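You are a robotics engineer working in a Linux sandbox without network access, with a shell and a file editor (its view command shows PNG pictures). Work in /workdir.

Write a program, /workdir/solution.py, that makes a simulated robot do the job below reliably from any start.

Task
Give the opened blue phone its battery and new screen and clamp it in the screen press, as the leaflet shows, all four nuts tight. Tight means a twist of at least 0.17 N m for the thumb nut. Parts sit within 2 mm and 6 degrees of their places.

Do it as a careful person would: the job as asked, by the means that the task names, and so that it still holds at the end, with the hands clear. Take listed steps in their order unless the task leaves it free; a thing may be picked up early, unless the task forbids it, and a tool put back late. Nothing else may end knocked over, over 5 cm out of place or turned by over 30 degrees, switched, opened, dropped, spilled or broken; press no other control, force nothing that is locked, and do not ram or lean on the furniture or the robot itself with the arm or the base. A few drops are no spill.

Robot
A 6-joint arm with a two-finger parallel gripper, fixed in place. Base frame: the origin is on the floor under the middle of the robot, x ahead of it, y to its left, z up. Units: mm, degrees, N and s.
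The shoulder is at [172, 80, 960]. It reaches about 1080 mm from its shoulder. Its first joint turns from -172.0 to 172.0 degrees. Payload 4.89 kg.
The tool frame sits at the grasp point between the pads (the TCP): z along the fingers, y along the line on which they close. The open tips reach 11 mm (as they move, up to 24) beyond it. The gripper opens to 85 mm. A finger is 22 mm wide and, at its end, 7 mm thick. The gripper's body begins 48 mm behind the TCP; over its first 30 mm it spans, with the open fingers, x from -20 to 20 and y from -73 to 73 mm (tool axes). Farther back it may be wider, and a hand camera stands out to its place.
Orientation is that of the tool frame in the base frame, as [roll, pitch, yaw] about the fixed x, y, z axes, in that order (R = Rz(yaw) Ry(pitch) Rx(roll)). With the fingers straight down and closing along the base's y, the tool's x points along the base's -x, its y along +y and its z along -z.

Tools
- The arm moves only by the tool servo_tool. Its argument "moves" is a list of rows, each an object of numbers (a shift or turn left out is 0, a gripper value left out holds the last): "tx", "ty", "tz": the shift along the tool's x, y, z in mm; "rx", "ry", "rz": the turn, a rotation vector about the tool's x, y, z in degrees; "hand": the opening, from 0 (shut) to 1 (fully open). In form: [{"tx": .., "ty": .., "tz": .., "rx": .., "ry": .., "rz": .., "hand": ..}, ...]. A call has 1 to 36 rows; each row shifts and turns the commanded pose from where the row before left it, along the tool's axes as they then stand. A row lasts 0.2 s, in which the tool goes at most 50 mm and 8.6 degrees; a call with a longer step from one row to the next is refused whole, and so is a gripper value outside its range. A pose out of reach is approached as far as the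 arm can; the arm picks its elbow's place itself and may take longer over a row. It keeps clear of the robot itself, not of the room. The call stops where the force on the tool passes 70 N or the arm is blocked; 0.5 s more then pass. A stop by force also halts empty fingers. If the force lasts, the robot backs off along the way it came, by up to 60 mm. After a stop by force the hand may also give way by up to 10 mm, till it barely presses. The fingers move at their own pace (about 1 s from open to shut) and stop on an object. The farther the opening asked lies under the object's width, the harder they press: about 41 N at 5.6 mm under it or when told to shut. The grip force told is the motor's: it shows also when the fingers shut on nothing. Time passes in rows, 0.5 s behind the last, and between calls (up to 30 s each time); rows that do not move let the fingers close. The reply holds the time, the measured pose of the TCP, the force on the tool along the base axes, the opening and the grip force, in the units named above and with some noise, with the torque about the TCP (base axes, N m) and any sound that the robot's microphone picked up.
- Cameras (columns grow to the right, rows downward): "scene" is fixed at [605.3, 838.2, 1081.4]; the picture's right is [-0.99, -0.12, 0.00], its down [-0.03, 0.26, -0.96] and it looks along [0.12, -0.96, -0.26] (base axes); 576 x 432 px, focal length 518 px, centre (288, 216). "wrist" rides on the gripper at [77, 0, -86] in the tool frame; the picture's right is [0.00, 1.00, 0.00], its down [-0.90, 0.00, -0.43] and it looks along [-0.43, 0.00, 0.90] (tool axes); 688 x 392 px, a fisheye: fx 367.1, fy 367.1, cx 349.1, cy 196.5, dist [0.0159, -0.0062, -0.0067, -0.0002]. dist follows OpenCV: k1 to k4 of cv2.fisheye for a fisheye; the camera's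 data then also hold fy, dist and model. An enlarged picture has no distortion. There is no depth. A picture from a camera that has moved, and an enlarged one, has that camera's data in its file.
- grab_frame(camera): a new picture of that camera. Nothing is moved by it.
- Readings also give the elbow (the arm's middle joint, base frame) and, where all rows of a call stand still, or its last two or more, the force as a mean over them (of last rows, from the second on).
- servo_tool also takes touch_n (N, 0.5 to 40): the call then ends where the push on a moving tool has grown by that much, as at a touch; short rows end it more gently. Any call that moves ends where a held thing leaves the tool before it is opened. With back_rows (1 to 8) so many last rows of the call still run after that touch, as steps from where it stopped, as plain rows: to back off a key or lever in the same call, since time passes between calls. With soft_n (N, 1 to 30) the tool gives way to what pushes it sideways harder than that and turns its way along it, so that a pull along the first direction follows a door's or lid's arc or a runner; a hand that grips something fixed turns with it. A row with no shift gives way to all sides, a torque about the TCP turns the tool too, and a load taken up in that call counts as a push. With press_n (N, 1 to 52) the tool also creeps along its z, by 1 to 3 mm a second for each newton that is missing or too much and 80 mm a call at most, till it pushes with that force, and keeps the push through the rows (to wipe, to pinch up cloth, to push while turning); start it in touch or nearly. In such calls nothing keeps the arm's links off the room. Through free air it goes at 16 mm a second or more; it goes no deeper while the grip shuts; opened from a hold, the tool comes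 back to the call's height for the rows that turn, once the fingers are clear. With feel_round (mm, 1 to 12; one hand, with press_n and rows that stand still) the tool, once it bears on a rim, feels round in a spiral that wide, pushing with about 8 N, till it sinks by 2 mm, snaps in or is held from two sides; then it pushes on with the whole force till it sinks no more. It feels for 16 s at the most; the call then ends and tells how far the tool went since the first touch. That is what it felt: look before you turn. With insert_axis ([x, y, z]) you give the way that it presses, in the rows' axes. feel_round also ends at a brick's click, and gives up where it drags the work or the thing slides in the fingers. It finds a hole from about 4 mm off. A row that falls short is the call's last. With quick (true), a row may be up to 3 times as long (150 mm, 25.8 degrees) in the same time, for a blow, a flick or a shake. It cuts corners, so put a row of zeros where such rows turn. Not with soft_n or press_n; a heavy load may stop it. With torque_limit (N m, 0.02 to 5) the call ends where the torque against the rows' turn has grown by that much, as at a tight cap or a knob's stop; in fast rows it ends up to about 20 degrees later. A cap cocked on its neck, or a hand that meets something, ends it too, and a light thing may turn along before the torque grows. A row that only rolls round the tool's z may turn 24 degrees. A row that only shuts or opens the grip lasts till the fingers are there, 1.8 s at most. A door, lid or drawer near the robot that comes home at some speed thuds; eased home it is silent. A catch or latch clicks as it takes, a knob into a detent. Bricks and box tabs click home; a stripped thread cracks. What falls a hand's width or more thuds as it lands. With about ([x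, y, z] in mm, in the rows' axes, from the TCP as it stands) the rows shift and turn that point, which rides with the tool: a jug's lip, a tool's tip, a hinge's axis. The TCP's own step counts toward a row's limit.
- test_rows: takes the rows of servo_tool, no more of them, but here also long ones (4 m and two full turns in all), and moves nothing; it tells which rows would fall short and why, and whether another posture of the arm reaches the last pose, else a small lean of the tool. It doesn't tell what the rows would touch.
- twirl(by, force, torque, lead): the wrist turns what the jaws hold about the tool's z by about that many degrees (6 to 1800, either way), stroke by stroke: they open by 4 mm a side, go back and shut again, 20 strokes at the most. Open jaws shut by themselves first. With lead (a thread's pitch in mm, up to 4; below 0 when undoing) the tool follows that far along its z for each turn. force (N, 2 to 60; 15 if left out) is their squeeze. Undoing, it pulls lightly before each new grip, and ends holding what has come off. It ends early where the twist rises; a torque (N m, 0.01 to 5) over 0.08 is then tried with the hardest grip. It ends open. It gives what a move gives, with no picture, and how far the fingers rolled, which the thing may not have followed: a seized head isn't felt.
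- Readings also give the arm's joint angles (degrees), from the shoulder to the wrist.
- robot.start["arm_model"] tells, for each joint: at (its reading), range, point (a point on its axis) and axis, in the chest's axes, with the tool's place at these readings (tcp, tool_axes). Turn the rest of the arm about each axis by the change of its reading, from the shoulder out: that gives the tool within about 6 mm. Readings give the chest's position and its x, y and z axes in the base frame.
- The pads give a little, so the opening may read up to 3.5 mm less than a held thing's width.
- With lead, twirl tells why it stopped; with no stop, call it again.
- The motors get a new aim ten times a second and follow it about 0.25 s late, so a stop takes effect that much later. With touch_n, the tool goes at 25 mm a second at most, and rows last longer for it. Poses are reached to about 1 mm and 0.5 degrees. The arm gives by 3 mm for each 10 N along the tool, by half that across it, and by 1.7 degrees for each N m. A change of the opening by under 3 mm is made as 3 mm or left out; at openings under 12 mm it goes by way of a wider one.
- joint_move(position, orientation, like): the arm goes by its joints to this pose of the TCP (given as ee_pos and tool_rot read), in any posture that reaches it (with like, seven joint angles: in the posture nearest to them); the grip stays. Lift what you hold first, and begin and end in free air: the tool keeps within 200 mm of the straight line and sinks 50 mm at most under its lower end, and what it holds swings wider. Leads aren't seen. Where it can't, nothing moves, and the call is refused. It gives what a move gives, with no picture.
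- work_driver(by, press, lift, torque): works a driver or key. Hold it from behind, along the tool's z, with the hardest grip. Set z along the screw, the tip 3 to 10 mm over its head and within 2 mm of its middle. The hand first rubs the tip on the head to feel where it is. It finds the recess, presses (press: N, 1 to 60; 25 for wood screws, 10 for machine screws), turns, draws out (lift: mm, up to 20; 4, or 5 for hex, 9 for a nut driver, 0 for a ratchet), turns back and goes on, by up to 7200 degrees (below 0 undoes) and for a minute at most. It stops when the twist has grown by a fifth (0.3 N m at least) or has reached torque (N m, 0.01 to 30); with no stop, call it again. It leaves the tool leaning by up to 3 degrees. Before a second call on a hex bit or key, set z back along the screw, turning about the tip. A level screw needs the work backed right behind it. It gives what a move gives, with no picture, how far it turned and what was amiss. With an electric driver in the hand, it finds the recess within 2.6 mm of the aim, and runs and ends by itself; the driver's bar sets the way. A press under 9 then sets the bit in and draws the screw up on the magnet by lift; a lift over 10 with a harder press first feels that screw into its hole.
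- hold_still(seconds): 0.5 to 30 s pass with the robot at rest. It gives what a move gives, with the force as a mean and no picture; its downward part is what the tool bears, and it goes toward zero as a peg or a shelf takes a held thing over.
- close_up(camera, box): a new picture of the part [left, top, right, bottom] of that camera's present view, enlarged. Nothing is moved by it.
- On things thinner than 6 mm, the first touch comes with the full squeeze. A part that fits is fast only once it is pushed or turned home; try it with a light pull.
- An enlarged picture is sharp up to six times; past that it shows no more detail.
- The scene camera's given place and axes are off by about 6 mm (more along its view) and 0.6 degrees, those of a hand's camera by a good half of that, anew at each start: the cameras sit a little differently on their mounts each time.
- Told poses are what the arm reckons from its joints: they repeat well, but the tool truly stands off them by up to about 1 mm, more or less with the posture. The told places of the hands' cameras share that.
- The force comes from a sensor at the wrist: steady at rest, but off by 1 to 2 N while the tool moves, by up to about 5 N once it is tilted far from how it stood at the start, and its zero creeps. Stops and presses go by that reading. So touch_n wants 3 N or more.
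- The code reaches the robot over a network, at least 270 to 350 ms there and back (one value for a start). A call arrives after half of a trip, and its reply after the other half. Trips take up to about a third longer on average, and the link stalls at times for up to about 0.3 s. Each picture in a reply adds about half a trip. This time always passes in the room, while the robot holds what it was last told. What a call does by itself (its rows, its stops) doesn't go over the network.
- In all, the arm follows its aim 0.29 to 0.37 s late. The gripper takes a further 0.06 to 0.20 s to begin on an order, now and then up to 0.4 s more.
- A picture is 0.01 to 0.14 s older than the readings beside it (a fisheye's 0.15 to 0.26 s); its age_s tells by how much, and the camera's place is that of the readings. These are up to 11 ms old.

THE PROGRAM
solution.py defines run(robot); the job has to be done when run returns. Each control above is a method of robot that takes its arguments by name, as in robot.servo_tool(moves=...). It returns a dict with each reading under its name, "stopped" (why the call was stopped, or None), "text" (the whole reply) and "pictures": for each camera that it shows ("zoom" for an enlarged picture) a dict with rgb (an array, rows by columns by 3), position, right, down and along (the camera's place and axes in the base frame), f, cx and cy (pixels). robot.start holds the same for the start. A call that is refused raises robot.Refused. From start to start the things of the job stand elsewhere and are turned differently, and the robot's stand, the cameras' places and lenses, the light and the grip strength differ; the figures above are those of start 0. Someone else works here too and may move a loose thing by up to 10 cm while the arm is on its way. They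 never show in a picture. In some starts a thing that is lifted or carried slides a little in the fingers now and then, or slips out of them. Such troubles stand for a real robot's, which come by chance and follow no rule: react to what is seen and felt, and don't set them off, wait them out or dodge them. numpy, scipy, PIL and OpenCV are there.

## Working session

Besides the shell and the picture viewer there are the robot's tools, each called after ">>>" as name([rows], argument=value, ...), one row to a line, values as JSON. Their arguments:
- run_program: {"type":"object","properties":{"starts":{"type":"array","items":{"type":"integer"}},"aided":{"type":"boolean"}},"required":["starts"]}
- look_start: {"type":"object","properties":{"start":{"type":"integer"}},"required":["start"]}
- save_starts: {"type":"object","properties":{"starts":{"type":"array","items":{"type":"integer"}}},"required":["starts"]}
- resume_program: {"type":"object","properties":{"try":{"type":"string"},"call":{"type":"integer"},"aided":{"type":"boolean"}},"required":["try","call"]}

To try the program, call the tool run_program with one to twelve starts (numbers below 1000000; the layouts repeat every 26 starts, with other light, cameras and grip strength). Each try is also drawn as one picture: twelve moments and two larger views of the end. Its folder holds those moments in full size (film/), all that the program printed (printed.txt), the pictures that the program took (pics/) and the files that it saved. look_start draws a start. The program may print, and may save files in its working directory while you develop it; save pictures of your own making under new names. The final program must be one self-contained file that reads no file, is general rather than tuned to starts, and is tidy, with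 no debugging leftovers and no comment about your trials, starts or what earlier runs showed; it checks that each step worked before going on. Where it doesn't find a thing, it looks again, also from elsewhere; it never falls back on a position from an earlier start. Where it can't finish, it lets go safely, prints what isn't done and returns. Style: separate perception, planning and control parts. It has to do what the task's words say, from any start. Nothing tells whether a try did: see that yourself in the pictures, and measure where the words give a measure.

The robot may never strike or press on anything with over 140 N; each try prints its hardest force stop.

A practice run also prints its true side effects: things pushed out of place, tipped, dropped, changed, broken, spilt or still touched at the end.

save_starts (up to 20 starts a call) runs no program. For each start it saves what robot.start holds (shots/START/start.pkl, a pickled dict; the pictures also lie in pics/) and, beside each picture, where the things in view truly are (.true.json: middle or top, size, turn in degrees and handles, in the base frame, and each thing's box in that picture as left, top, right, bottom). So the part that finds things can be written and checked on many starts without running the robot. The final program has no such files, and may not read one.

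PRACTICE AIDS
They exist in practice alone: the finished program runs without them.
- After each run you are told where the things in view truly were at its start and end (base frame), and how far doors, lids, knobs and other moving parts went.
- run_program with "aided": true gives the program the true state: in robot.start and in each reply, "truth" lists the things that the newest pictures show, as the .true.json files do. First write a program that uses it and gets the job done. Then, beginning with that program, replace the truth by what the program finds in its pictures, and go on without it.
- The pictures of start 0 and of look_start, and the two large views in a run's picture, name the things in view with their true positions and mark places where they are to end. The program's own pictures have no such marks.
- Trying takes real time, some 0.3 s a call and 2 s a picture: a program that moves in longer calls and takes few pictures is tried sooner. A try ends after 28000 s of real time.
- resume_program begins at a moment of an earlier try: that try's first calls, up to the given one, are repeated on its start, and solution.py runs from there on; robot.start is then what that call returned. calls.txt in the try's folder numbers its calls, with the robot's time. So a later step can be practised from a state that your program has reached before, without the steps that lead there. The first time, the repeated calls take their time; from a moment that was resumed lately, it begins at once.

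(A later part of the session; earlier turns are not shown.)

```bash
cd /workdir && n=$(grep -n "plan fit top pad" runs/031_start30/log.txt | head -1 | cut -d: -f1); sed -n "$((n-4)),$((n+36))p" runs/031_start30/log.txt | cut -c1-210
```

```text
[836s] placed new screen <0.24 0.10 -0.39 r -0.4 -0.1 yaw -0.04> 0.96
[836s] v93 see new screen <655.67 -58.56 773.27 r 0.0 0.0 yaw 79.71> 0.95 <0.23 0.19 0.00 r 0.0 0.0 yaw -0.03>
[840s] v94 see top pad <573.20 70.27 750.08 r 0.0 0.0 yaw 92.10> 0.91 <0.08 0.07 -0.21 r 0.0 0.0 yaw 0.03>
[840s] free <0.01 -0.04 -0.26 r -0.1 0.1 yaw -0.01> 0.92 1.01
[840s] plan fit top pad (-89.99999999999999, array([0., 0., 0.])) [ 0.   0.  13.2] 8 0
[847s] v95 see top pad <573.46 68.59 750.09 r 0.0 0.0 yaw 91.22> 0.16 <-1.69 -0.19 0.01 r 0.0 0.0 yaw -0.88>
[847s] TROUBLE Trouble('the top pad is no longer under the hand')
[868s] stock [('clamp bar', 1.04, array([ 618., -257.,  752.])), ('clamp bar', 1.01, array([ 540., -313.,  752.])), ('thumb nut', 0.98, array([ 702., -266.,  756.])), ('thumb nut', 0.97, array([ 782., -315.,  7
[885s] v101 see press base <655.52 -58.82 756.26 r 0.0 0.0 yaw 79.97> 0.94 <-0.08 -0.30 -0.01 r 0.0 0.0 yaw 0.01>
[885s] v102 see press base <655.48 -58.89 756.20 r 0.0 0.0 yaw 79.97> 0.95 <-0.07 0.02 -0.06 r 0.0 0.0 yaw -0.01>
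[885s] v102 see new screen <655.93 -58.71 772.62 r -0.2 -0.3 yaw 79.71> 0.98 <0.28 0.18 -0.59 r -0.3 -0.1 yaw -0.03>
[885s] placed new screen <0.28 0.18 -0.59 r -0.3 -0.1 yaw -0.03> 0.98
[885s] v102 see new screen <655.79 -58.71 773.20 r 0.0 0.0 yaw 79.73> 0.95 <0.26 0.32 0.00 r 0.0 0.0 yaw -0.01>
[903s] located top pad [620.24  56.24 762.29] 35 [(1.0, <620.48 56.41 750.29 r 0.0 0.0 yaw -89.35>, 0), (1.0, <620.48 56.41 750.29 r 0.0 0.0 yaw 90.65>, 0)]
[903s]   views 103-105 best 1.12 at [620.48  56.41 746.54] 0 truth ([620.0, 57.0, 746.0], 0, 'err 1')
[903s] plan fit top pad (89.99999999999999, array([0., 0., 0.])) [ -0.  -12.   16.2] 4 0.8
[915s] v106 see top pad <620.30 56.17 750.39 r 0.0 0.0 yaw -89.32> 0.85 <0.24 -0.18 0.10 r 0.0 0.0 yaw 0.02>
[926s] gripped 52.8 6.7 [-2.  -1.9 13.1]
[926s] TROUBLE Trouble('the top pad is not between the fingers')
[948s] stock [('clamp bar', 1.05, array([ 618., -257.,  752.])), ('thumb nut', 1.0, array([ 702., -266.,  756.])), ('thumb nut', 0.98, array([ 782., -315.,  756.])), ('clamp bar', 0.98, array([ 540., -313.,  75
[965s] v112 see press base <655.28 -58.91 756.28 r 0.0 0.0 yaw 79.99> 0.94 <-0.06 0.20 0.08 r 0.0 0.0 yaw 0.02>
[965s] v113 see press base <655.25 -58.96 756.28 r 0.0 0.0 yaw 79.98> 0.94 <-0.06 0.02 -0.00 r 0.0 0.0 yaw -0.01>
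[965s] v113 see new screen <655.68 -58.77 772.72 r -0.3 -0.3 yaw 79.73> 0.98 <0.29 0.19 -0.56 r -0.4 -0.1 yaw -0.03>
[965s] placed new screen <0.29 0.19 -0.56 r -0.4 -0.1 yaw -0.03> 0.98
[965s] v113 see new screen <655.56 -58.77 773.28 r 0.0 0.0 yaw 79.74> 0.95 <0.27 0.32 0.00 r 0.0 0.0 yaw -0.01>
[982s] located top pad [620.68  57.09 762.29] 35 [(1.03, <620.81 56.88 750.29 r 0.0 0.0 yaw 90.51>, 0), (1.03, <620.81 56.88 750.29 r 0.0 0.0 yaw 90.51>, 0)]
[982s]   views 114-116 best 1.15 at [620.81  56.88 746.54] 0 truth ([621.0, 58.0, 746.0], 0, 'err 1')
[982s] plan park top pad (-89.99999999999999, array([ 0., 20., -0.])) [  0.   -28.57  14.27] 8 0 <695.62 75.68 750.29 r 0.0 0.0 yaw 91.51>
[996s] v117 see top pad <620.52 56.68 750.38 r 0.0 0.0 yaw 90.46> 0.93 <-0.20 0.29 0.09 r 0.0 0.0 yaw -0.05>
[1001s] gripped 56.4 14.6 [-0.1  2.4  0.4]
[1004s] v118 see top pad <694.76 75.35 829.95 r 0.2 0.0 yaw 91.45> 0.9 <-0.32 0.17 0.07 r 0.5 0.0 yaw 0.09>
[1011s]   ! stopped in row 6: the force on the tool changed by as much as was asked; the commanded pose now lies on the row's line, as far along as the tool got
[1011s] set down <0.51 -0.48 -0.14 r -0.2 0.2 yaw -0.06> [0.3 2.1 1.3]
[1017s] v119 see top pad <695.73 75.24 750.13 r 0.0 0.0 yaw 91.49> 0.91 <-0.44 -0.10 -0.15 r 0.0 0.0 yaw -0.02>
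[1017s] free <0.00 -0.03 -0.19 r -0.1 -0.0 yaw -0.00> 0.92 1.02
[1017s] plan fit top pad (-89.99999999999999, array([0., 0., 0.])) [ 0.   0.  13.2] 8 0
[1023s] v120 see top pad <695.06 75.14 750.31 r 0.0 0.0 yaw 91.44> 0.87 <-0.09 0.68 0.17 r 0.0 0.0 yaw -0.05>
[1029s] gripped 56.4 14.2 [0.1 1.3 3.2]
[1032s] INJECT 4 top pad 8 [655.7 -58.9 843.6]
[1032s] TROUBLE Trouble('the part slipped out of the fingers')
[1053s] stock [('clamp bar', 1.04, array([ 618., -258.,  752.])), ('top pad', 1.03, array([672.,  51., 750.])), ('clamp bar', 1.0, array([ 540., -313.,  752.])), ('thumb nut', 0.99, array([ 782., -315.,  756.])
```

```bash
cd /workdir && ls && wc -l src/*.py && cat build.sh && ls dev && ls -d runs/* 2>/dev/null | tail -5
```

```text
__pycache__
build.sh
dev
pics
runs
shots
solution.py
src
src_v24
src_v28
start0
   162 src/1_geometry.py
   234 src/2_catalogue.py
   203 src/3_perception.py
    89 src/4a_search.py
   158 src/4b_stereo.py
   361 src/5a_planning.py
   207 src/5b_rescue.py
   137 src/6_control.py
   236 src/7a_lookout.py
   513 src/7b_job.py
  2300 total
#!/bin/bash
# usage: build.sh [extra dev files...]   (none: the clean program)
cd /workdir
if [ $# = 0 ]; then cat src/[0-9]*.py | grep -vE '^\s+log\(' > solution.py; else cat src/[0-9]*.py > solution.py; fi
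for f in "$@"; do cat dev/$f.py >> solution.py; done
python -m py_compile solution.py && wc -l solution.py
aided.py
arm.py
base.py
const0.py
debug.py
dettest.py
digest.py
dragtest.py
drops.py
ed.py
geo.py
inject.py
lab.py
layouts.py
loctest.py
loctest2.py
meas.py
mkresume.py
names.py
opts.py
plantest.py
restest.py
restest2.py
resume.py
show.py
stocktest.py
tile.py
vis.py
x_nut.py
x_nut2.py
x_tight.py
runs/031_start64
runs/031_start66
runs/031_start70
runs/032_start46
runs/033_start46
```

```bash
cd /workdir && cat src/7b_job.py
```

```text
class Hands:
    """Takes, carries and sets down the parts, and turns the nuts."""

    def __init__(self, arm, lookout):
        self.arm, self.reach, self.lookout, self.eye = arm, arm.reach, lookout, lookout.eye
        self.held = None        # the thing in the fingers, and its grasp

    @property
    def scene(self):
        return self.lookout.scene

    def held_solid(self, margin=0.0):
        thing, grasp = self.held
        return thing.kind.solid.grown(margin).at(self.arm.pose @ grasp.tool.inv())

    def clear_height(self, goal):
        """The height of the TCP at which the hand, and what it holds, pass over everything on the way to the goal."""
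        hanging = max(25.0, *(pose.p[2] - whole_hand(pose, FULL_OPENING).bottom for pose in (self.arm.aim, goal)))
        if not self.held:
            return self.scene.top() + 10 + hanging
        offsets = self.held_solid().corners() - self.arm.pose.p
        lowest = np.linalg.norm(offsets, axis=1).max() if self.held[1].awkward else -offsets[:, 2].min()
        return self.scene.top(self.held[0]) + 10 + max(hanging, lowest)

    def go_over(self, pose, opening=None, rise=0.0):
        """Travel to above the pose, high enough to clear everything."""
        height = self.clear_height(pose)
        self.arm.travel(pose.raised(max(rise, height - pose.p[2])), height, opening)

    def back_off(self, rise=0.0):
        aim = self.arm.aim
        self.arm.travel(aim.raised(max(rise, self.clear_height(aim) - aim.p[2])), 0)

    def step_back(self):
        self.back_off(45)
        self.arm.jaws(FULL_OPENING)

    def ease_to(self, pose, force=8):
        """Go warily to a pose in what should be free air; returns whether something was met."""
        return self.arm.follow(self.arm.route([pose], 5.0), touch_n=force) is not None

    def shut_on(self, thing, grasp):
        kind = thing.kind
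        if self.arm.grip(grasp.width, 5.6 if kind.thin else 8 if kind.soft else FULL_OPENING):
            self.held, thing.steady = (thing, grasp), False
        log("gripped", self.arm.opening, self.arm.squeeze, self.arm.force)
        return self.held is not None

    def let_go(self, slack):
        self.arm.jaws(self.held[1].width + slack)
        self.held = None

    # ---- parts that lie level ------------------------------------------------------

    def pick(self, thing, grasp):
        kind, arm = thing.kind, self.arm

        def at_part():
            return grasp.arrival(thing.pose)

        self.go_over(at_part(), grasp.opening, grasp.bite + 12)
        if self.ease_to(at_part().raised(grasp.bite + 10)):
            raise Trouble(f"the hand met something over the {kind.name}")
        view = self.eye.look(thing.solid.grown(4).corners())
        pose, quality = self.lookout.see(thing, view, (2, 2, 0.3, 0, 0, 1.5), (2.5, 2.5, 0, 0, 0, 1.5))
        if quality < SEEN:
            raise Trouble(f"the {kind.name} is no longer under the hand")
        thing.pose = pose
        # A thin part that has left its perch is only taken well if the fingertips feel what it lies on.
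        sounding = kind.thin and abs(pose.p[2] - self.scene.mat - kind.perch - kind.height) > 3
        if arm.feel_along([at_part().raised(grasp.bite + 2.5), at_part().raised(-5 * sounding)], 6):
            rise = arm.pose.p[2] - at_part().p[2]
            log("met", rise)
            if rise > min(3.0, grasp.bite - 1):
                raise Trouble(f"the fingers met something beside the {kind.name}")
            thing.pose = pose.raised(rise + min(1.2, kind.height - grasp.bite))
        arm.settle(at_part(), (1, 1, 0.3 if grasp.bite < 4 else 0.7), 1)
        off = at_part().inv() @ arm.pose
        if not self.shut_on(thing, grasp):
            raise Trouble(f"the {kind.name} is not between the fingers")
        grasp.tool = grasp.tool @ Pose(off.p * [1, 0, 1], turn(turn_of(off.R) * [0, 1, 0]))

    def setting_down(self, goal):
        """The hand's pose that puts the held part at the goal; upright if it has swung too far in the fingers."""
        thing, grasp = self.held
        end = goal @ grasp.tool
        if can_deliver(self.scene, self.reach, thing, end, grasp.width, -1.0):
            return end
        return self.reach.within(hand_pose(end.p, spin_and_lean(end)[0]))

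    def set_down(self, end, rest):
        """Lower the held part until it bears and let it go; returns whether it bore where it should."""
        thing, _ = self.held
        if not self.ease_to(end.raised(8), 6):
            self.arm.feel_along([end.raised(-12)], 6)
        log("set down", end.inv() @ self.arm.pose, self.arm.force)
        in_place = self.arm.pose.p[2] < end.p[2] + 4
        if not in_place:
            self.scene.taken += thing.kind.solid.at(rest)
        thing.pose = rest
        self.let_go(8)
        return in_place

    def park(self, goal):
        """Set the held part down on the mat."""
        thing, grasp = self.held
        self.go_over(self.setting_down(goal))
        with suppress(Trouble):
            self.lookout.see_held(self.eye.look(self.held_solid(8).corners()), thing, grasp)
        thing.steady = self.set_down(self.setting_down(goal), goal)

    def put_away(self):
        """Set the held part down, as it hangs, at the nearest free place."""
        (thing, grasp), scene = self.held, self.scene
        thing.pose, grasp.awkward = self.arm.pose @ grasp.tool.inv(), True
        lowered = Pose(UP * (scene.mat - thing.solid.bottom))
        for goal, _ in parking_places(scene, self.reach, thing):
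            shift = Pose.flat(*goal.p[:2], 0, goal.yaw - thing.pose.yaw) @ lowered.moved(-thing.pose.p * [1, 1, 0])
            end = shift @ self.arm.pose
            if arm_fits(scene, self.reach, end) and hand_clearance(end, grasp.width + 8, scene.solids(thing)) > 3:
                break
        else:
            shift = lowered
        end = shift @ self.arm.pose
        self.go_over(end)
        self.set_down(end, shift @ thing.pose)
        self.back_off()

    def line_up(self, step, target):
        """Bring the held part to just over what guides it into its seat, correcting by sight on the way down."""
        thing, grasp = self.held
        arm = self.arm
        rises = [step.lead_in + 5, step.lead_in + 2] if step.ledge is None else [step.lead_in + 3, 3.5, 0]
        self.go_over(target())
        for rise in rises:
            view = self.eye.look(np.r_[self.scene.base.solid.corners(), self.held_solid(8).corners()])
            self.lookout.see_held(view, thing, grasp)
            self.lookout.see_base(view)
            if not can_deliver(self.scene, self.reach, thing, target(), grasp.width, -1.0):
                raise Trouble(f"the {thing.kind.name} has slid too far in the fingers")
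            here = target().raised(max(arm.aim.p[2] - target().p[2], rise + 2))
            if arm.follow(arm.route([here, target().raised(rise)], 5.0), touch_n=8):
                raise Trouble(f"the {thing.kind.name} met something over its seat")
        arm.settle(target().raised(rises[-1]), *(((0.4, 0.4, 1), 0.3) if rises[-1] else ((0.25, 0.25, 0.3), 0.2)))

    def push_home(self, end):
        """Lower the held part until it bears, easing it past a catch; returns whether it got there."""
        for _ in range(3):
            self.arm.feel_along([end.raised(-2)], 7)
            above = self.arm.pose.p[2] - end.p[2]
            if above < 1.3 or above > 8:
                break
            log("caught", end.inv() @ self.arm.pose, self.arm.force)
            pressed = end.raised(above - 2.5)
            self.arm.follow([pressed.moved(1.3 * heading(a)) for a in range(0, 540, 60)] + [pressed], touch_n=18)
            above = self.arm.pose.p[2] - end.p[2]
        log("down", end.inv() @ self.arm.pose, self.arm.force)
        return above < 1.3

    def place(self, step, goal):
        """Carry the held part to its seat and let it go there; returns whether it went home."""
        thing, grasp = self.held
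        turned = self.scene.seat(step).inv() @ goal

        def target():
            return letting_go(self.scene, step, self.scene.seat(step) @ turned @ grasp.tool, grasp.width)

        for _ in range(3):
            self.line_up(step, target)
            if step.ledge is not None or self.push_home(target().raised(THREAD_START if thing.kind is NUT else 0)):
                break
        else:
            self.put_away()
            return False
        thing.pose = self.scene.seat(step) @ turned
        if thing.kind is NUT and length(spin_and_lean(self.arm.aim)[1]) < 1.5:
            self.spin_down(thing, FREE_RUN)
        else:
            self.let_go(3.2 if thing.kind is BATTERY else 5)
        self.step_back()
        return True

    # ---- parts that lie awkwardly --------------------------------------------------

    def draw_out(self):
        """Draw the open fingers back along their length."""
        self.arm.move(self.reach.within(backed(self.arm.aim)))

    def rescue(self, thing, grasp, end, rest):
        """Take a part however it lies, and let it down on the open mat."""
        arm, at_part = self.arm, grasp.arrival(thing.pose)
        self.scene.tried.append(at_part)
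        self.go_over(backed(at_part), grasp.opening, 15)
        if self.ease_to(backed(at_part)):
            raise Trouble(f"the hand met something over the {thing.kind.name}")
        sounding = thing.solid.corners()[:, 2].max() < self.scene.mat + 5       # a thin part flat on the mat
        if arm.feel_along([at_part.nudged((0, 0, depth, 0, 0, 0)) for depth in (-grasp.bite - 3, 4 * sounding)], 5):
            log("met", at_part.inv() @ arm.pose, arm.force)
            arm.follow([arm.aim.nudged((0, 0, -1.2, 0, 0, 0))])
        else:
            arm.follow([at_part])
        if not self.shut_on(thing, grasp):
            arm.jaws(grasp.opening)
            self.draw_out()
            raise Trouble(f"the {thing.kind.name} is not between the fingers")
        free_above = hand_clearance(arm.aim.raised(12), grasp.width, self.scene.solids(thing)) > -0.5
        log("free above", free_above)
        if self.ease_to(arm.aim.raised(20) if free_above else self.reach.within(backed(arm.aim)), 15):
            self.let_go(grasp.slack)
            self.draw_out()
            raise Trouble(f"the {thing.kind.name} is caught")
        self.go_over(end)
        self.set_down(end, rest)
        self.draw_out()

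    def shove(self, thing, path, outcome):
        """Push a part along with the shut fingertips."""
        arm = self.arm
        self.scene.tried.append(path[0])
        self.go_over(path[0], 0, 15)
        if self.ease_to(path[0].raised(12)) or arm.feel_along(path[:1], 6) and arm.pose.p[2] > path[0].p[2] + 2:
            raise Trouble(f"the fingers met something behind the {thing.kind.name}")
        arm.feel_along(path[1:], 12)
        thing.pose, thing.steady = outcome, False
        self.back_off()

    def drag(self, thing, path, outcome):
        """Bear lightly on a flat part with the shut fingertips and draw it along."""
        arm = self.arm
        self.scene.tried.append(path[0])
        self.go_over(path[0], 0, 15)
        if self.ease_to(path[0].raised(8)) or not arm.feel_along([path[0].raised(-8)], 4):
            raise Trouble(f"the {thing.kind.name} is not under the fingers")
        arm.follow([arm.aim] * 3 + arm.route([arm.aim.moved(path[1].p - path[0].p)], 5.0), press_n=7)
        arm.aim, thing.pose, thing.steady = arm.pose, outcome, False
        self.back_off()

    # ---- the nuts ------------------------------------------------------------------

    def reach_for_nut(self, nut, roll):
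        """Bring the open fingers down round a nut on its stud, the last joint at this angle."""
        swing = self.reach.solve(hand_pose(nut.pose.p, 0))[0]
        at_nut = hand_pose(nut.pose.p + UP * (tip_reach(NUT.width) - NUT.bite), swing - roll)
        self.arm.travel(at_nut.raised(NUT.bite + 6), at_nut.p[2] + NUT.bite + 6, NUT.width + 9)
        if self.ease_to(at_nut, 10):
            raise Trouble("the fingers met something beside a nut")

    def spin_down(self, nut, travel):
        """Run the nut in the fingers down its thread in long strokes; stops early if it binds."""
        arm, self.held = self.arm, None
        spot = np.r_[nut.pose.p[:2], arm.pose.p[2]]
        left = 360.0 * travel / THREAD_PITCH
        while True:
            stroke = np.clip(165 - self.reach.solve(arm.aim)[2], 0, left)
            spot = spot - UP * THREAD_PITCH * stroke / 360
            bound = arm.roll(stroke, spot, torque_limit=0.12)
            log("stroke", stroke, bound, arm.force, arm.twist, arm.pose.p - spot)
            if arm.pose.p[2] > spot[2] + 2:       # it has ridden up, and might fall off the stud
                arm.feel_along([Pose(spot, arm.aim.R)], 7)
            arm.jaws(NUT.width + 7)
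            left -= stroke
            if bound or left < 5:
                return
            arm.aim = Pose(arm.pose.p, arm.aim.R)
            arm.roll(-min(330, 30 * math.ceil(left / 30), 165 + self.reach.solve(arm.aim)[2]), spot)
            if not arm.grip(NUT.width, 5.6):
                raise Trouble("the nut is no longer on its stud")

    def screw_on(self, nut, height):
        """Run down a nut that sits on its stud, this high above its seat."""
        self.reach_for_nut(nut, -160)
        if self.arm.grip(NUT.width):
            self.push_home(self.arm.aim.raised(min(0.0, THREAD_START - height)))
            self.spin_down(nut, min(height - 0.6, FREE_RUN))
        self.step_back()

    def turn_nut(self, nut, wanted, last_twist, typical):
        """Turn a nut on a little, or more if it lags the typical twist, in shrinking steps; returns twist and angle."""
        arm = self.arm
        self.reach_for_nut(nut, -60)
        unloaded = arm.twist
        if not arm.grip(NUT.width):
            raise Trouble("the nut is no longer on its stud")
        twist = angle = 0.0
        while twist < wanted and angle < 33 + 500 * max(0.0, typical - max(twist, last_twist)):
            step = float(np.clip((wanted - max(twist, last_twist)) / 0.012, 4, 18))
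            arm.roll(step, arm.aim.p)
            twist, angle = max(twist, arm.twist - unloaded), angle + step
            log("  turn", step, arm.twist - unloaded, arm.force)
        log("turned", angle, twist, arm.squeeze)
        arm.jaws(NUT.width + 9)
        return twist, angle

    def tighten(self):
        """Go round the nuts crosswise, so that the bars stay level, until all stay tight; returns their twists."""
        nuts = [thing for thing in self.scene.fitted if thing.kind is NUT]
        twists, tight_laps = np.zeros(len(nuts)), 0
        for lap in range(20):
            # Fingers that slip on the knurl show less than the nut holds, so the margin shrinks in the end.
            wanted = TIGHT + TWIST_MARGIN / (1 + lap // 8)
            self.lookout.see_press()
            twists, angles = np.array([self.turn_nut(nut, wanted, twist, min(wanted, np.median(twists)))
                                       for nut, twist in zip(nuts, twists)]).T
            tight_laps = tight_laps + 1 if twists.min() >= wanted else 0
            if tight_laps >= (2 if angles.max() < 9 else 3):
                break
        return list(twists)


class Job:
    """Works through the leaflet, and recovers from mishaps."""

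    def __init__(self, robot):
        self.arm = Arm(robot)
        self.reach = self.arm.reach
        self.lookout = Lookout(self.arm)
        self.hands = Hands(self.arm, self.lookout)
        self.done = {}              # the steps that are done, each with its part
        self.failures = Counter()   # for each means, how often it has failed on the part in work
        self.misfits = 0            # how often the part in work has reached its seat without going in
        self.last_seen = None       # where the part in work was last
        self.stirred = False        # whether a mishap may have moved what is in the press

    @property
    def scene(self):
        return self.lookout.scene

    @property
    def to_do(self):
        return [step for step in LEAFLET if step not in self.done]

    def tick_off(self, thing, step):
        thing.fitted, self.done[step] = True, thing
        self.failures, self.misfits, self.scene.tried = Counter(), 0, []

    # ---- the means to get a part in; each returns whether it had a plan ------------

    def fit_in(self, thing, step):
        if way := self.misfits < 2 and plan_fitting(self.scene, self.reach, thing, step):
            log("plan fit", step.kind.name, spin_and_lean(way[0].tool), way[0].tool.p, way[0].slack, way[0].aside)
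            self.hands.pick(thing, way[0])
            self.failures.clear()
            if self.hands.place(step, way[1]) and self.lookout.is_seated(thing, step):
                self.tick_off(thing, step)
            else:
                self.misfits += 1
        return way

    def bring_near(self, thing, step):
        if way := plan_parking(self.scene, self.reach, thing, step):
            log("plan park", step.kind.name, spin_and_lean(way[0].tool), way[0].tool.p, way[0].slack, way[0].aside, way[1])
            self.hands.pick(thing, way[0])
            self.hands.park(way[1])
            self.failures.clear()
        return way

    def hook(self, thing, step):
        if way := plan_hooking(self.scene, self.reach, thing):
            log("plan hook", way[0][0], spin_and_lean(way[0][0]), way[1])
            self.hands.shove(thing, *way)
            self.lookout.take_stock(step.kind, thing.middle)
        return way

    def rescue(self, thing, step):
        if way := plan_rescue(self.scene, self.reach, thing):
            log("plan rescue", step.kind.name, "w", way[0].width, "bite", way[0].bite, "slack", way[0].slack, spin_and_lean(way[0].arrival(thing.pose)), spin_and_lean(way[1]), way[2], round(way[2].tilt))
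            self.hands.rescue(thing, *way)
            self.failures.clear()
        return way

    def drag(self, thing, step):
        if way := plan_sliding(self.scene, self.reach, thing, dragging_starts):
            log("plan drag", step.kind.name, way[0])
            self.hands.drag(thing, *way)
            self.lookout.take_stock(step.kind, thing.middle)
        return way

    def shove(self, thing, step):
        if way := plan_sliding(self.scene, self.reach, thing, shoving_starts):
            log("plan shove", step.kind.name, way[0])
            self.hands.shove(thing, *way)
            self.lookout.take_stock(step.kind, thing.middle)
        return way

    # ---- the steps -----------------------------------------------------------------

    def finish_in_place(self, thing, step):
        """Deal with a part that lies at its seat already; returns whether it is in."""
        if length((self.scene.seat(step).p - thing.pose.p)[:2]) > 4 or thing.pose.tilt > 12:
            return False
        view = self.lookout.see_press()
        off = self.scene.seat(step).inv() @ thing.pose
        log("in place?", off)
        if thing.kind is NUT and length(off.p[:2]) < 2.5 and 2 < off.p[2] < THREAD_START + 2.5:
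            thing.pose = self.scene.seat(step).raised(off.p[2])
            self.hands.screw_on(thing, off.p[2])
            if not self.lookout.is_seated(thing, step):
                raise Trouble("the nut does not run down its stud")
            return True
        return self.lookout.settle_seat(view, thing, step)

    def check_press(self):
        """Take back the steps whose parts lie uppermost, unless these are plainly still in their seats."""
        parts = list(self.done.values())
        uppermost = [step for k, step in enumerate(self.done) if step.kind is not NUT
                     and all(parts[k].solid.gap(later.solid) > 2.5 for later in parts[k + 1:])]
        self.lookout.see_press()
        for step in uppermost:
            if self.misfits >= 2 or not self.lookout.is_seated(self.done[step], step):
                log("take back", step.kind.name)
                self.done.pop(step).fitted = False
        self.stirred = False
        if self.misfits >= 2:
            self.misfits = 0

    def choose(self, step):
        """The part to use: one that is sure, has been handled, is on the press or at its seat, or is the nearest."""
        scene = self.scene
        if not scene.loose(step.kind):
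            raise Trouble(f"no {step.kind.name} was found")
        return min(scene.loose(step.kind), key=lambda thing: (
            thing.score <= LIKELY, thing.steady, not scene.on_press(thing),
            length(thing.pose.p - scene.seat(step).p) > 15, self.reach.polar(thing.pose.p)[0]))

    def try_step(self, step):
        """One move towards getting a part in: by the first means that has a plan and has not failed too often."""
        thing = self.choose(step)
        if (self.stirred or self.misfits >= 2) and not self.scene.on_press(thing):
            self.check_press()
            if step is not self.to_do[0]:
                return
        self.last_seen = thing.middle
        self.lookout.inspect(thing)
        self.last_seen = thing.middle
        if self.finish_in_place(thing, step):
            return self.tick_off(thing, step)
        self.stirred |= self.scene.on_press(thing)
        choice = [self.fit_in, self.bring_near, self.hook] * thing.pose.level + [self.rescue, self.drag, self.shove]
        for means in sorted(choice, key=lambda means: self.failures[means] // 2):
            self.failures[means] += 1
            if means(thing, step):
                return
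            self.failures[means] -= 1
        raise Trouble(f"there is no way to take the {step.kind.name}")

    def free_hand(self):
        """After a mishap: raise the hand and set down what it still holds."""
        hands, arm = self.hands, self.arm
        if hands.held and not arm.holding:
            self.scene.things.remove(hands.held[0])
            self.last_seen, hands.held = arm.pose.p, None
        if not hands.held:
            arm.jaws(arm.opening + 5)
        hands.back_off()
        if hands.held:
            hands.put_away()

    def work(self):
        """Put the parts in and tighten the nuts; returns the least of their twists."""
        attempts, mishap = Counter(), None
        while attempts[len(self.done)] < ATTEMPTS:
            step = (self.to_do or LEAFLET[-1:])[0]
            attempts[len(self.done)] += 1 if self.scene.loose(step.kind) or not mishap else 7
            try:
                if mishap:
                    self.free_hand()
                    self.lookout.take_stock(step.kind, self.last_seen)
                    mishap = None
                if not self.to_do:
                    return min(self.hands.tighten())
                self.try_step(step)
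            except MISHAPS as trouble:
                log("TROUBLE", repr(trouble))
                mishap, self.stirred = trouble, True
        raise mishap or Trouble("no attempt worked")

    def get_ready(self):
        for attempts_left in (2, 1, 0):
            try:
                self.lookout.get_bearings()
                self.last_seen = self.scene.base.pose.p
                return self.lookout.find_parts()
            except MISHAPS:
                log("TROUBLE", repr(sys.exc_info()[1]))
                if not attempts_left:
                    raise

    def withdraw(self):
        """End with empty fingers, clear of the work."""
        for _ in range(3):
            with suppress(*MISHAPS):
                if self.scene:
                    self.free_hand()
                self.arm.travel(self.arm.aim.raised(100), 0)
                return

    def run(self):
        try:
            self.get_ready()
            if self.work() < TIGHT:
                raise Trouble("the fingers slip on a nut before it is tight")
            print("The phone is clamped in the press.")
        except MISHAPS as trouble:
            to_do = [f"putting in the {step.kind.name}" for step in self.to_do] + ["tightening the nuts"]
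            print(f"Stopped because {trouble}. Not done: {', '.join(to_do)}.")
        finally:
            self.withdraw()


def run(robot):
    Job(robot).run()
```

```bash
cd /workdir && cat src/1_geometry.py src/2_catalogue.py
```

```text
"""Give the opened phone its battery and screen and clamp it in the screen press.

Sections: geometry, catalogue (the shapes of the parts and of the hand), perception,
planning, control, and the job itself.  Units are mm, degrees and N.
"""
import itertools
import math
from collections import Counter
from contextlib import suppress
from dataclasses import dataclass, replace
from functools import cached_property

import cv2
import numpy as np
from scipy.ndimage import maximum_filter
from scipy.spatial.transform import Rotation

# ======================================================================================
# Geometry
# ======================================================================================

UP = np.array([0.0, 0.0, 1.0])
FINGERS_DOWN = np.diag([-1.0, 1.0, -1.0])


def turn(rotvec):
    return Rotation.from_rotvec(np.radians(rotvec)).as_matrix()


def turn_of(matrix):
    return np.degrees(Rotation.from_matrix(matrix).as_rotvec())


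def wrap(angle, period=360.0):
    return (angle + period / 2) % period - period / 2


def heading(angle):
    return np.array([math.cos(math.radians(angle)), math.sin(math.radians(angle)), 0.0])


def length(vector):
    return float(np.linalg.norm(vector))


class Pose:
    """A rigid motion: `a @ b` chains two, and calling one maps points."""

    def __init__(self, p=(0, 0, 0), R=None):
        self.p = np.array(p, float)
        self.R = np.eye(3) if R is None else np.array(R, float)

    @staticmethod
    def flat(x, y, z, yaw=0.0):
        return Pose((x, y, z), turn([0, 0, yaw]))

    def __matmul__(self, other):
        return Pose(self.p + self.R @ other.p, self.R @ other.R)

    def __call__(self, points):
        return np.asarray(points, float) @ self.R.T + self.p

    def inv(self):
        return Pose(-self.R.T @ self.p, self.R.T)

    def moved(self, shift):
        return Pose(self.p + shift, self.R)

    def raised(self, rise):
        return self.moved(UP * rise)

    def nudged(self, step):
        """The pose after a shift step[:3] and a turn step[3:] in its own axes."""
        return self @ Pose(step[:3], turn(step[3:6]))

    @property
    def yaw(self):
        return math.degrees(math.atan2(self.R[1, 0], self.R[0, 0]))

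    @property
    def tilt(self):
        return math.degrees(math.acos(np.clip(self.R[2, 2], -1, 1)))

    @property
    def level(self):
        return self.tilt < 0.1


def hand_pose(p, spin, lean=(0, 0, 0)):
    """Fingers down, spun about the vertical, then leaned about the tool's own axes."""
    return Pose(p, turn([0, 0, spin]) @ FINGERS_DOWN @ turn(lean))


def lean_for(down):
    """The hand's lean at which this direction of the tool frame points straight down."""
    axis = np.cross(down, UP)
    return axis * math.degrees(math.atan2(length(axis), down[2])) / max(length(axis), 1e-12)


def spin_and_lean(pose):
    """The inverse of hand_pose."""
    lean = lean_for(pose.R.T @ -UP)
    return Pose(R=pose.R @ turn(-lean) @ FINGERS_DOWN).yaw, lean


class Boxes:
    """A set of oriented boxes that stands for solid things."""

    def __init__(self, centres, axes, halves):
        self.centres, self.axes, self.halves = centres, axes, halves

    @staticmethod
    def of(*spans):
        """Each span is (x from, x to, y from, y to, z from, z to)."""
        s = np.array(spans, float).reshape(-1, 3, 2)
        return Boxes(s.mean(2), np.tile(np.eye(3), (len(s), 1, 1)), np.ptp(s, axis=2) / 2)

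    def __add__(self, other):
        return Boxes(np.r_[self.centres, other.centres], np.r_[self.axes, other.axes],
                     np.r_[self.halves, other.halves])

    def at(self, pose):
        return Boxes(pose(self.centres), pose.R @ self.axes, self.halves)

    def grown(self, margin):
        return Boxes(self.centres, self.axes, self.halves + margin)

    def corners(self):
        signs = np.array(list(itertools.product((-1, 1), repeat=3)))
        offsets = np.einsum("nij,nkj->nki", self.axes, self.halves[:, None] * signs)
        return (self.centres[:, None] + offsets).reshape(-1, 3)

    @property
    def bottom(self):
        return self.corners()[:, 2].min()

    def gap(self, other, enough=20.0):
        """The least clearance between the two sets (separating axes); negative if they overlap."""
        apart = other.centres[None] - self.centres[:, None]
        radii = [np.linalg.norm(boxes.halves, axis=1) for boxes in (self, other)]
        i, j = np.nonzero(np.linalg.norm(apart, axis=2) < radii[0][:, None] + radii[1] + enough)
        if not len(i):
            return enough
        a, b = self.axes[i].transpose(0, 2, 1), other.axes[j].transpose(0, 2, 1)
        axes = np.concatenate([a, b, np.cross(a[:, :, None], b[:, None]).reshape(-1, 9, 3)], 1)
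        size = np.linalg.norm(axes, axis=2)
        gaps = (np.abs(axes @ apart[i, j][..., None]) - np.abs(axes @ self.axes[i]) @ self.halves[i][..., None]
                - np.abs(axes @ other.axes[j]) @ other.halves[j][..., None])[..., 0]
        return min(enough, float(np.where(size > 1e-3, gaps / (size + 1e-12), -np.inf).max(1).min()))

    def hide(self, points, eye):
        """Which of the points have a box between them and the eye."""
        rays = eye - points
        start = np.einsum("pnj,nji->pni", points[:, None] - self.centres, self.axes)
        slope = np.einsum("pj,nji->pni", rays, self.axes) + 1e-12
        near, far = (-self.halves - start) / slope, (self.halves - start) / slope
        enter = np.maximum(np.minimum(near, far).max(2), 1.0 / np.linalg.norm(rays, axis=1)[:, None])
        return (enter < np.minimum(np.maximum(near, far).min(2), 1.0)).any(1)


NOTHING = Boxes.of()


# ======================================================================================
# Catalogue.  A part's frame lies in its top face; y runs along it, away from the port end.
# ======================================================================================

# An edge is a row of samples: x, y, z, direction (3), half length, role.
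CREST, MARK = 0, 1


def line(a, b, z, role=MARK):
    a, b = np.array([*a, z], float), np.array([*b, z], float)
    return segment(a, b, role)


def segment(a, b, role=MARK):
    a, b = np.array(a, float), np.array(b, float)
    n = max(2, int(length(b - a) / 2))
    points = a + (b - a) * (np.arange(n)[:, None] + 0.5) / n
    return np.c_[points, np.tile([*(b - a) / length(b - a), length(b - a) / n / 2, role], (n, 1))]


def rect(x0, x1, y0, y1, z, corner=1.0):
    """The four sides, anticlockwise, without their rounded corners."""
    k = corner
    return np.vstack([line((x0 + k, y0), (x1 - k, y0), z), line((x1, y0 + k), (x1, y1 - k), z),
                      line((x1 - k, y1), (x0 + k, y1), z), line((x0, y1 - k), (x0, y0 + k), z)])


def ring(radius, z, centre=(0, 0), n=16):
    t = np.arange(n) * 2 * np.pi / n
    return np.c_[centre[0] + radius * np.cos(t), centre[1] + radius * np.sin(t), np.full(n, z),
                 -np.sin(t), np.cos(t), np.tile([0, radius / 12, MARK], (n, 1))]


def rounded(half_x, half_y, z, radius):
    """The outline of a slab, anticlockwise."""
    sides = rect(-half_x, half_x, -half_y, half_y, z, radius + 0.5)
    arcs = ring(radius, z, n=16)[np.arange(16) % 4 > 0]
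    arcs[:, :2] += np.sign(arcs[:, :2]) * [half_x - radius, half_y - radius]
    return np.vstack([sides, arcs]) if radius > 2 else sides


def walled(outline, depth):
    """The crest and the foot of the wall under an anticlockwise outline."""
    crest, foot = outline.copy(), outline.copy()
    crest[:, 7] = CREST
    foot[:, 2] = -depth
    return np.vstack([crest, foot])


def uprights(corners, top, depth):
    return np.vstack([segment((*corner, top - 1), (*corner, 1 - depth)) for corner in corners])


def area(x0, x1, y0, y1, nx=3, ny=4):
    return np.array([(x, y, 0.0) for x in np.linspace(x0, x1, nx) for y in np.linspace(y0, y1, ny)])


# A colour is a range each of log(red / green), log(blue / green) and log brightness against the mat's.
RED = (0.5, 2), (-0.4, 0.1), (-2, 1)
GREEN = (-0.7, -0.22), (-0.6, -0.2), (-2, 1)
BLUE = (-0.7, -0.2), (0.2, 0.6), (-2, 1)
YELLOW = (0.02, 0.4), (-1.4, -0.45), (-2, 1)
ORANGE = (0.15, 0.6), (-1, -0.2), (-2, 1)
DARK = (-0.08, 0.08), (-0.08, 0.08), (-2, -0.45)
GREY = (-0.08, 0.08), (-0.07, 0.1), (-2, 2)
LIGHT = (-0.08, 0.08), (-0.05, 0.1), (-0.3, 2)
MAT_TINT = 0.04, -0.15


@dataclass(eq=False)
class Kind:
    name: str
    solid: Boxes
    edges: np.ndarray
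    patches: list            # pairs of a colour and points that have it
    height: float
    width: float = 0.0       # between the fingers
    bite: float = 0.0        # how far the fingertips go below the top face
    period: float = 360.0    # it looks the same after this turn; 0 for a round thing
    clarity: float = 0.9     # the share of its edges that a good picture shows
    perch: float = 0.0       # how high above the mat it is laid out
    soft: bool = False       # it gives in the fingers
    details: tuple = ()      # further edges, which tell how it lies after a fall

    @property
    def thin(self):
        return self.height < 5

    @property
    def reversible(self):
        """Whether it is the same either way up."""
        return self.period == 180

    @cached_property
    def centre(self):
        """The middle between the crest and the foot of its walls."""
        return UP * self.edges[:, 2].min() / 2

    @cached_property
    def halves(self):
        return np.array([self.width / 2, self.edges[:, 1].max(), self.height / 2])

    @cached_property
    def all_round(self):
        return replace(self, edges=np.vstack([self.edges, *self.details]))

    def turned(self, pose, rotvec):
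        """The pose after a turn about the part's middle, in its own axes."""
        return pose @ Pose(self.centre, turn(rotvec)) @ Pose(-self.centre)

    def squeezed(self, opening):
        """Its shape between fingers at this opening."""
        scale = np.r_[min(1.0, (opening - 0.4) / self.width), np.ones(7)]
        return replace(self, edges=self.edges * scale) if self.soft else self


def slab(name, half_x, half_y, height, bevel, corner, patches, marks=(), **rest):
    outline = walled(rounded(half_x, half_y, -bevel, corner), height - bevel)
    return Kind(name, Boxes.of((-half_x, half_x, -half_y, half_y, -height, 0)),
                np.vstack([outline, *marks]), patches, height, 2 * half_x, **rest)


STUDS = [(45, 32), (-45, -32), (-45, 32), (45, -32)]
PINS = [(x, y) for x in (-18, 18) for y in (-69.6, 69.6)]
STUD_TOP, PIN_TOP = 53.0, 12.0

BASE = slab("press base", 62, 92, 14, 0.5, 6,
            [(DARK, area(-55, 55, -80, 80, 2, 6)), (YELLOW, area(-30, 30, -85, -85, 6, 1))],
            [rect(-35.1, 35.1, -90, -80, 0), *(ring(2.1, STUD_TOP, c) for c in STUDS),
             *(ring(2.0, PIN_TOP, c) for c in PINS)])
BASE.solid += Boxes.of(*((x - 2.6, x + 2.6, y - 2.6, y + 2.6, 0, top - 0.5)
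                         for posts, top in ((STUDS, STUD_TOP), (PINS, PIN_TOP)) for x, y in posts))

LABEL = Boxes.of((-35, 35, -90, -80, -0.1, 0))      # on the base, and as yellow as the nuts

STOP = Kind("end stop",
            Boxes.of((-8, 5.5, -35, 35, -30, 0), (-8, 8, -35, 35, -30, -2.6),
                     (8, 17.1, -35, -30, -30, 0), (8, 17.1, 30, 35, -30, 0)),
            np.vstack([walled(np.vstack([line((-8, 34), (-8, -34), 0), line((-7, -35), (16, -35), 0),
                                         line((16, 35), (-7, 35), 0), line((8, -28), (8, 28), -2.6),
                                         line((17.1, -34.5), (17.1, -31.5), 0),
                                         line((17.1, 31.5), (17.1, 34.5), 0)]), 30),
                       ring(3.6, 0, (0, 18)), ring(3.6, 0, (0, -18))]),
            [(RED, area(-3, 3, -30, 30, 2, 4))], height=30, width=16, bite=16,
            details=(line((5.5, -34), (5.5, 34), 0), ring(3.6, -30, (0, 18)), ring(3.6, -30, (0, -18)),
                     uprights(itertools.product((-8, 17.1), (-35, 35)), 0, 30),
                     uprights([(17.1, -30), (17.1, 30)], -2.6, 30),
                     *(line((9, side * y), (16.5, side * y), z)
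                       for side in (-1, 1) for y, z in ((32.5, 0), (30, -2.6), (30, -30)))))
THICK_PAD = slab("thick pad", 29, 61, 8, 0.5, 5, [(DARK, area(-22, 22, -54, 54))], bite=6, period=180, soft=True)
TOP_PAD = slab("top pad", 29, 61, 8, 0.5, 5, [(GREEN, area(-22, 22, -54, 54))], bite=6, period=180, soft=True)
PLATE = slab("press plate", 29, 61, 8, 0.7, 6, [(LIGHT, area(-22, 22, -54, 54))], bite=6, period=180)
PHONE = slab("opened phone", 29, 61, 8, 0.3, 4, [(BLUE, area(-10, 10, -34, 14)), (GREEN, area(7, 18, 33, 38, 2, 2))],
             [rect(-24, 24, 27, 55, -1.45), rect(-20.3, 0, 29.7, 45.3, -1.45),
              rect(-22, 22, -56.7, -47.6, -1.45), ring(4.3, -1.45, (15, 48))], bite=6, clarity=0.82)
PHONE.solid = Boxes.of((-29, 29, -61, 61, -8, -1.5))
BATTERY = slab("flat battery", 18, 33, 4, 0.2, 1.5,
               [(LIGHT, area(-12, 12, -27, 16)), (ORANGE, area(-11, 11, 27.5, 27.5, 4, 1))],
               [rect(-17, 17, 23, 32, 0)], bite=2.8, perch=12, clarity=0.85)
SCREEN = slab("new screen", 27, 59, 2.5, 0.2, 3,
              [(LIGHT, area(-18, 18, -52, 52, 2, 2)), (GREY, area(-16, 16, -34, 36))],
              [rect(-23.6, 23.6, -42.8, 45, 0), rect(-6.1, 6.1, 50.6, 52.4, 0, 0.5)[[0, 1, 2, 3, 4]]],
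              bite=2.0, perch=12)
BAR = slab("clamp bar", 8, 56, 10, 0.5, 1.5, [(YELLOW, area(-2, 2, -34, 34, 2, 5))],
           [ring(3.8, 0, (0, 45)), ring(3.8, 0, (0, -45))], bite=8, period=180,
           details=(ring(3.8, -10, (0, 45)), ring(3.8, -10, (0, -45)),
                    uprights(itertools.product((-8, 8), (-56, 56)), 0, 10)))
NUT = Kind("thumb nut",
           sum((Boxes.of((-11.1, 11.1, -4.6, 4.6, -10.3, 0)).at(Pose.flat(0, 0, 0, a)) for a in (0, 45, 90, 135)),
               Boxes.of((-4.6, 4.6, -4.6, 4.6, -14, -9))),
           np.vstack([walled(ring(12, -0.3, n=36), 10.3), ring(4, 0)]), [(YELLOW, ring(8, 0, n=8)[:, :3])],
           height=14, width=24, bite=10, period=0, clarity=0.87, details=(ring(6.5, -14, n=24), ring(4, -14)))

# The board on whose pedestals the screen and the battery are laid out; its frame is on the mat under the screen.
BOARD = Boxes.of((-116, 40, -73, 73, 0, 4.6), (-17, 17, -45, 45, 0, 12), (-97, -75, -23, 23, 0, 12))


@dataclass(eq=False)
class Step:
    """One entry of the leaflet: a part and its seat in the frame of the base, or of the phone."""
    kind: Kind
    seat: Pose
    lead_in: float          # how far above the seat it first meets what guides it
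    ledge: float = None     # for a seat in the phone: the height of the face on which the fingertips would land


LEAFLET = [
    Step(STOP, Pose.flat(0, -69.6, 30, 90), PIN_TOP),
    Step(STOP, Pose.flat(0, 69.6, 30, -90), PIN_TOP),
    Step(THICK_PAD, Pose.flat(0, 0, 8), 30),
    Step(PHONE, Pose.flat(0, 0, 16), 22),
    Step(BATTERY, Pose.flat(0, -10, -2), 4.5, ledge=-1.5),
    Step(SCREEN, Pose.flat(0, 0, 1), 15.5, ledge=0.0),
    Step(TOP_PAD, Pose.flat(0, 0, 25), 13),
    Step(PLATE, Pose.flat(0, 0, 33), 5),
    Step(BAR, Pose.flat(0, 32, 43, 90), 20),
    Step(BAR, Pose.flat(0, -32, 43, 90), 20),
    *(Step(NUT, Pose.flat(x, y, 57), 10) for x, y in STUDS),
]
THREAD_PITCH = 1.0
THREAD_START = 6.2      # how far above its seat a nut meets the thread
FREE_RUN = 5.85         # how far it runs down before the nuts begin to clamp
TIGHT = 0.17            # N m
TWIST_MARGIN = 0.06     # N m; covers the sensor's error, and what a nut loses as the others are drawn down

FULL_OPENING = 85.0
CAMERA_BODY = Boxes.of((60, 101, -15, 15, -122, -84))


def tip_reach(opening):
    """How far the fingertips stand beyond the TCP."""
    return float(np.interp(opening, (0, 16.3, 24.3, 36.5, 46.4, 58.5, 70.3, 85),
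                           (23.7, 24.2, 23.7, 23.0, 21.4, 19.1, 16.2, 11.0)))


def hand_solid(opening):
    """The gripper without its camera, in the tool frame."""
    tip, y = tip_reach(opening), opening / 2
    finger = [(-11, 11, y, y + 7.5, tip - 38, tip), (-8, 8, y + 7.5, y + 12, tip - 38, tip - 6.5),
              (-8, 8, y + 12, y + 14.5, tip - 38, tip - 10),
              (-19, 19, y - 1, y + 34, tip - 55, tip - 37), (-19, 19, y / 2, max(y + 34, 48), tip - 70, tip - 55),
              (-19, 19, y / 2, max(y + 31, 64), -92, tip - 70)]
    mirrored = [(x0, x1, -y1, -y0, z0, z1) for x0, x1, y0, y1, z0, z1 in finger]
    return Boxes.of(*finger, *mirrored, (-16, 16, -22, 22, -106, -50), (-56, 40, -42, 42, -200, -88))


def finger_edges(opening):
    """The edges of the pads' inner faces, in the tool frame."""
    tip = tip_reach(opening)
    return np.vstack([segment((x0, y, tip - z0), (x1, y, tip - z1))
                      for y in (-opening / 2, opening / 2)
                      for x0, z0, x1, z1 in ((-7, 0, 7, 0), (11, 5, 11, 24), (-11, 5, -11, 24))])
```

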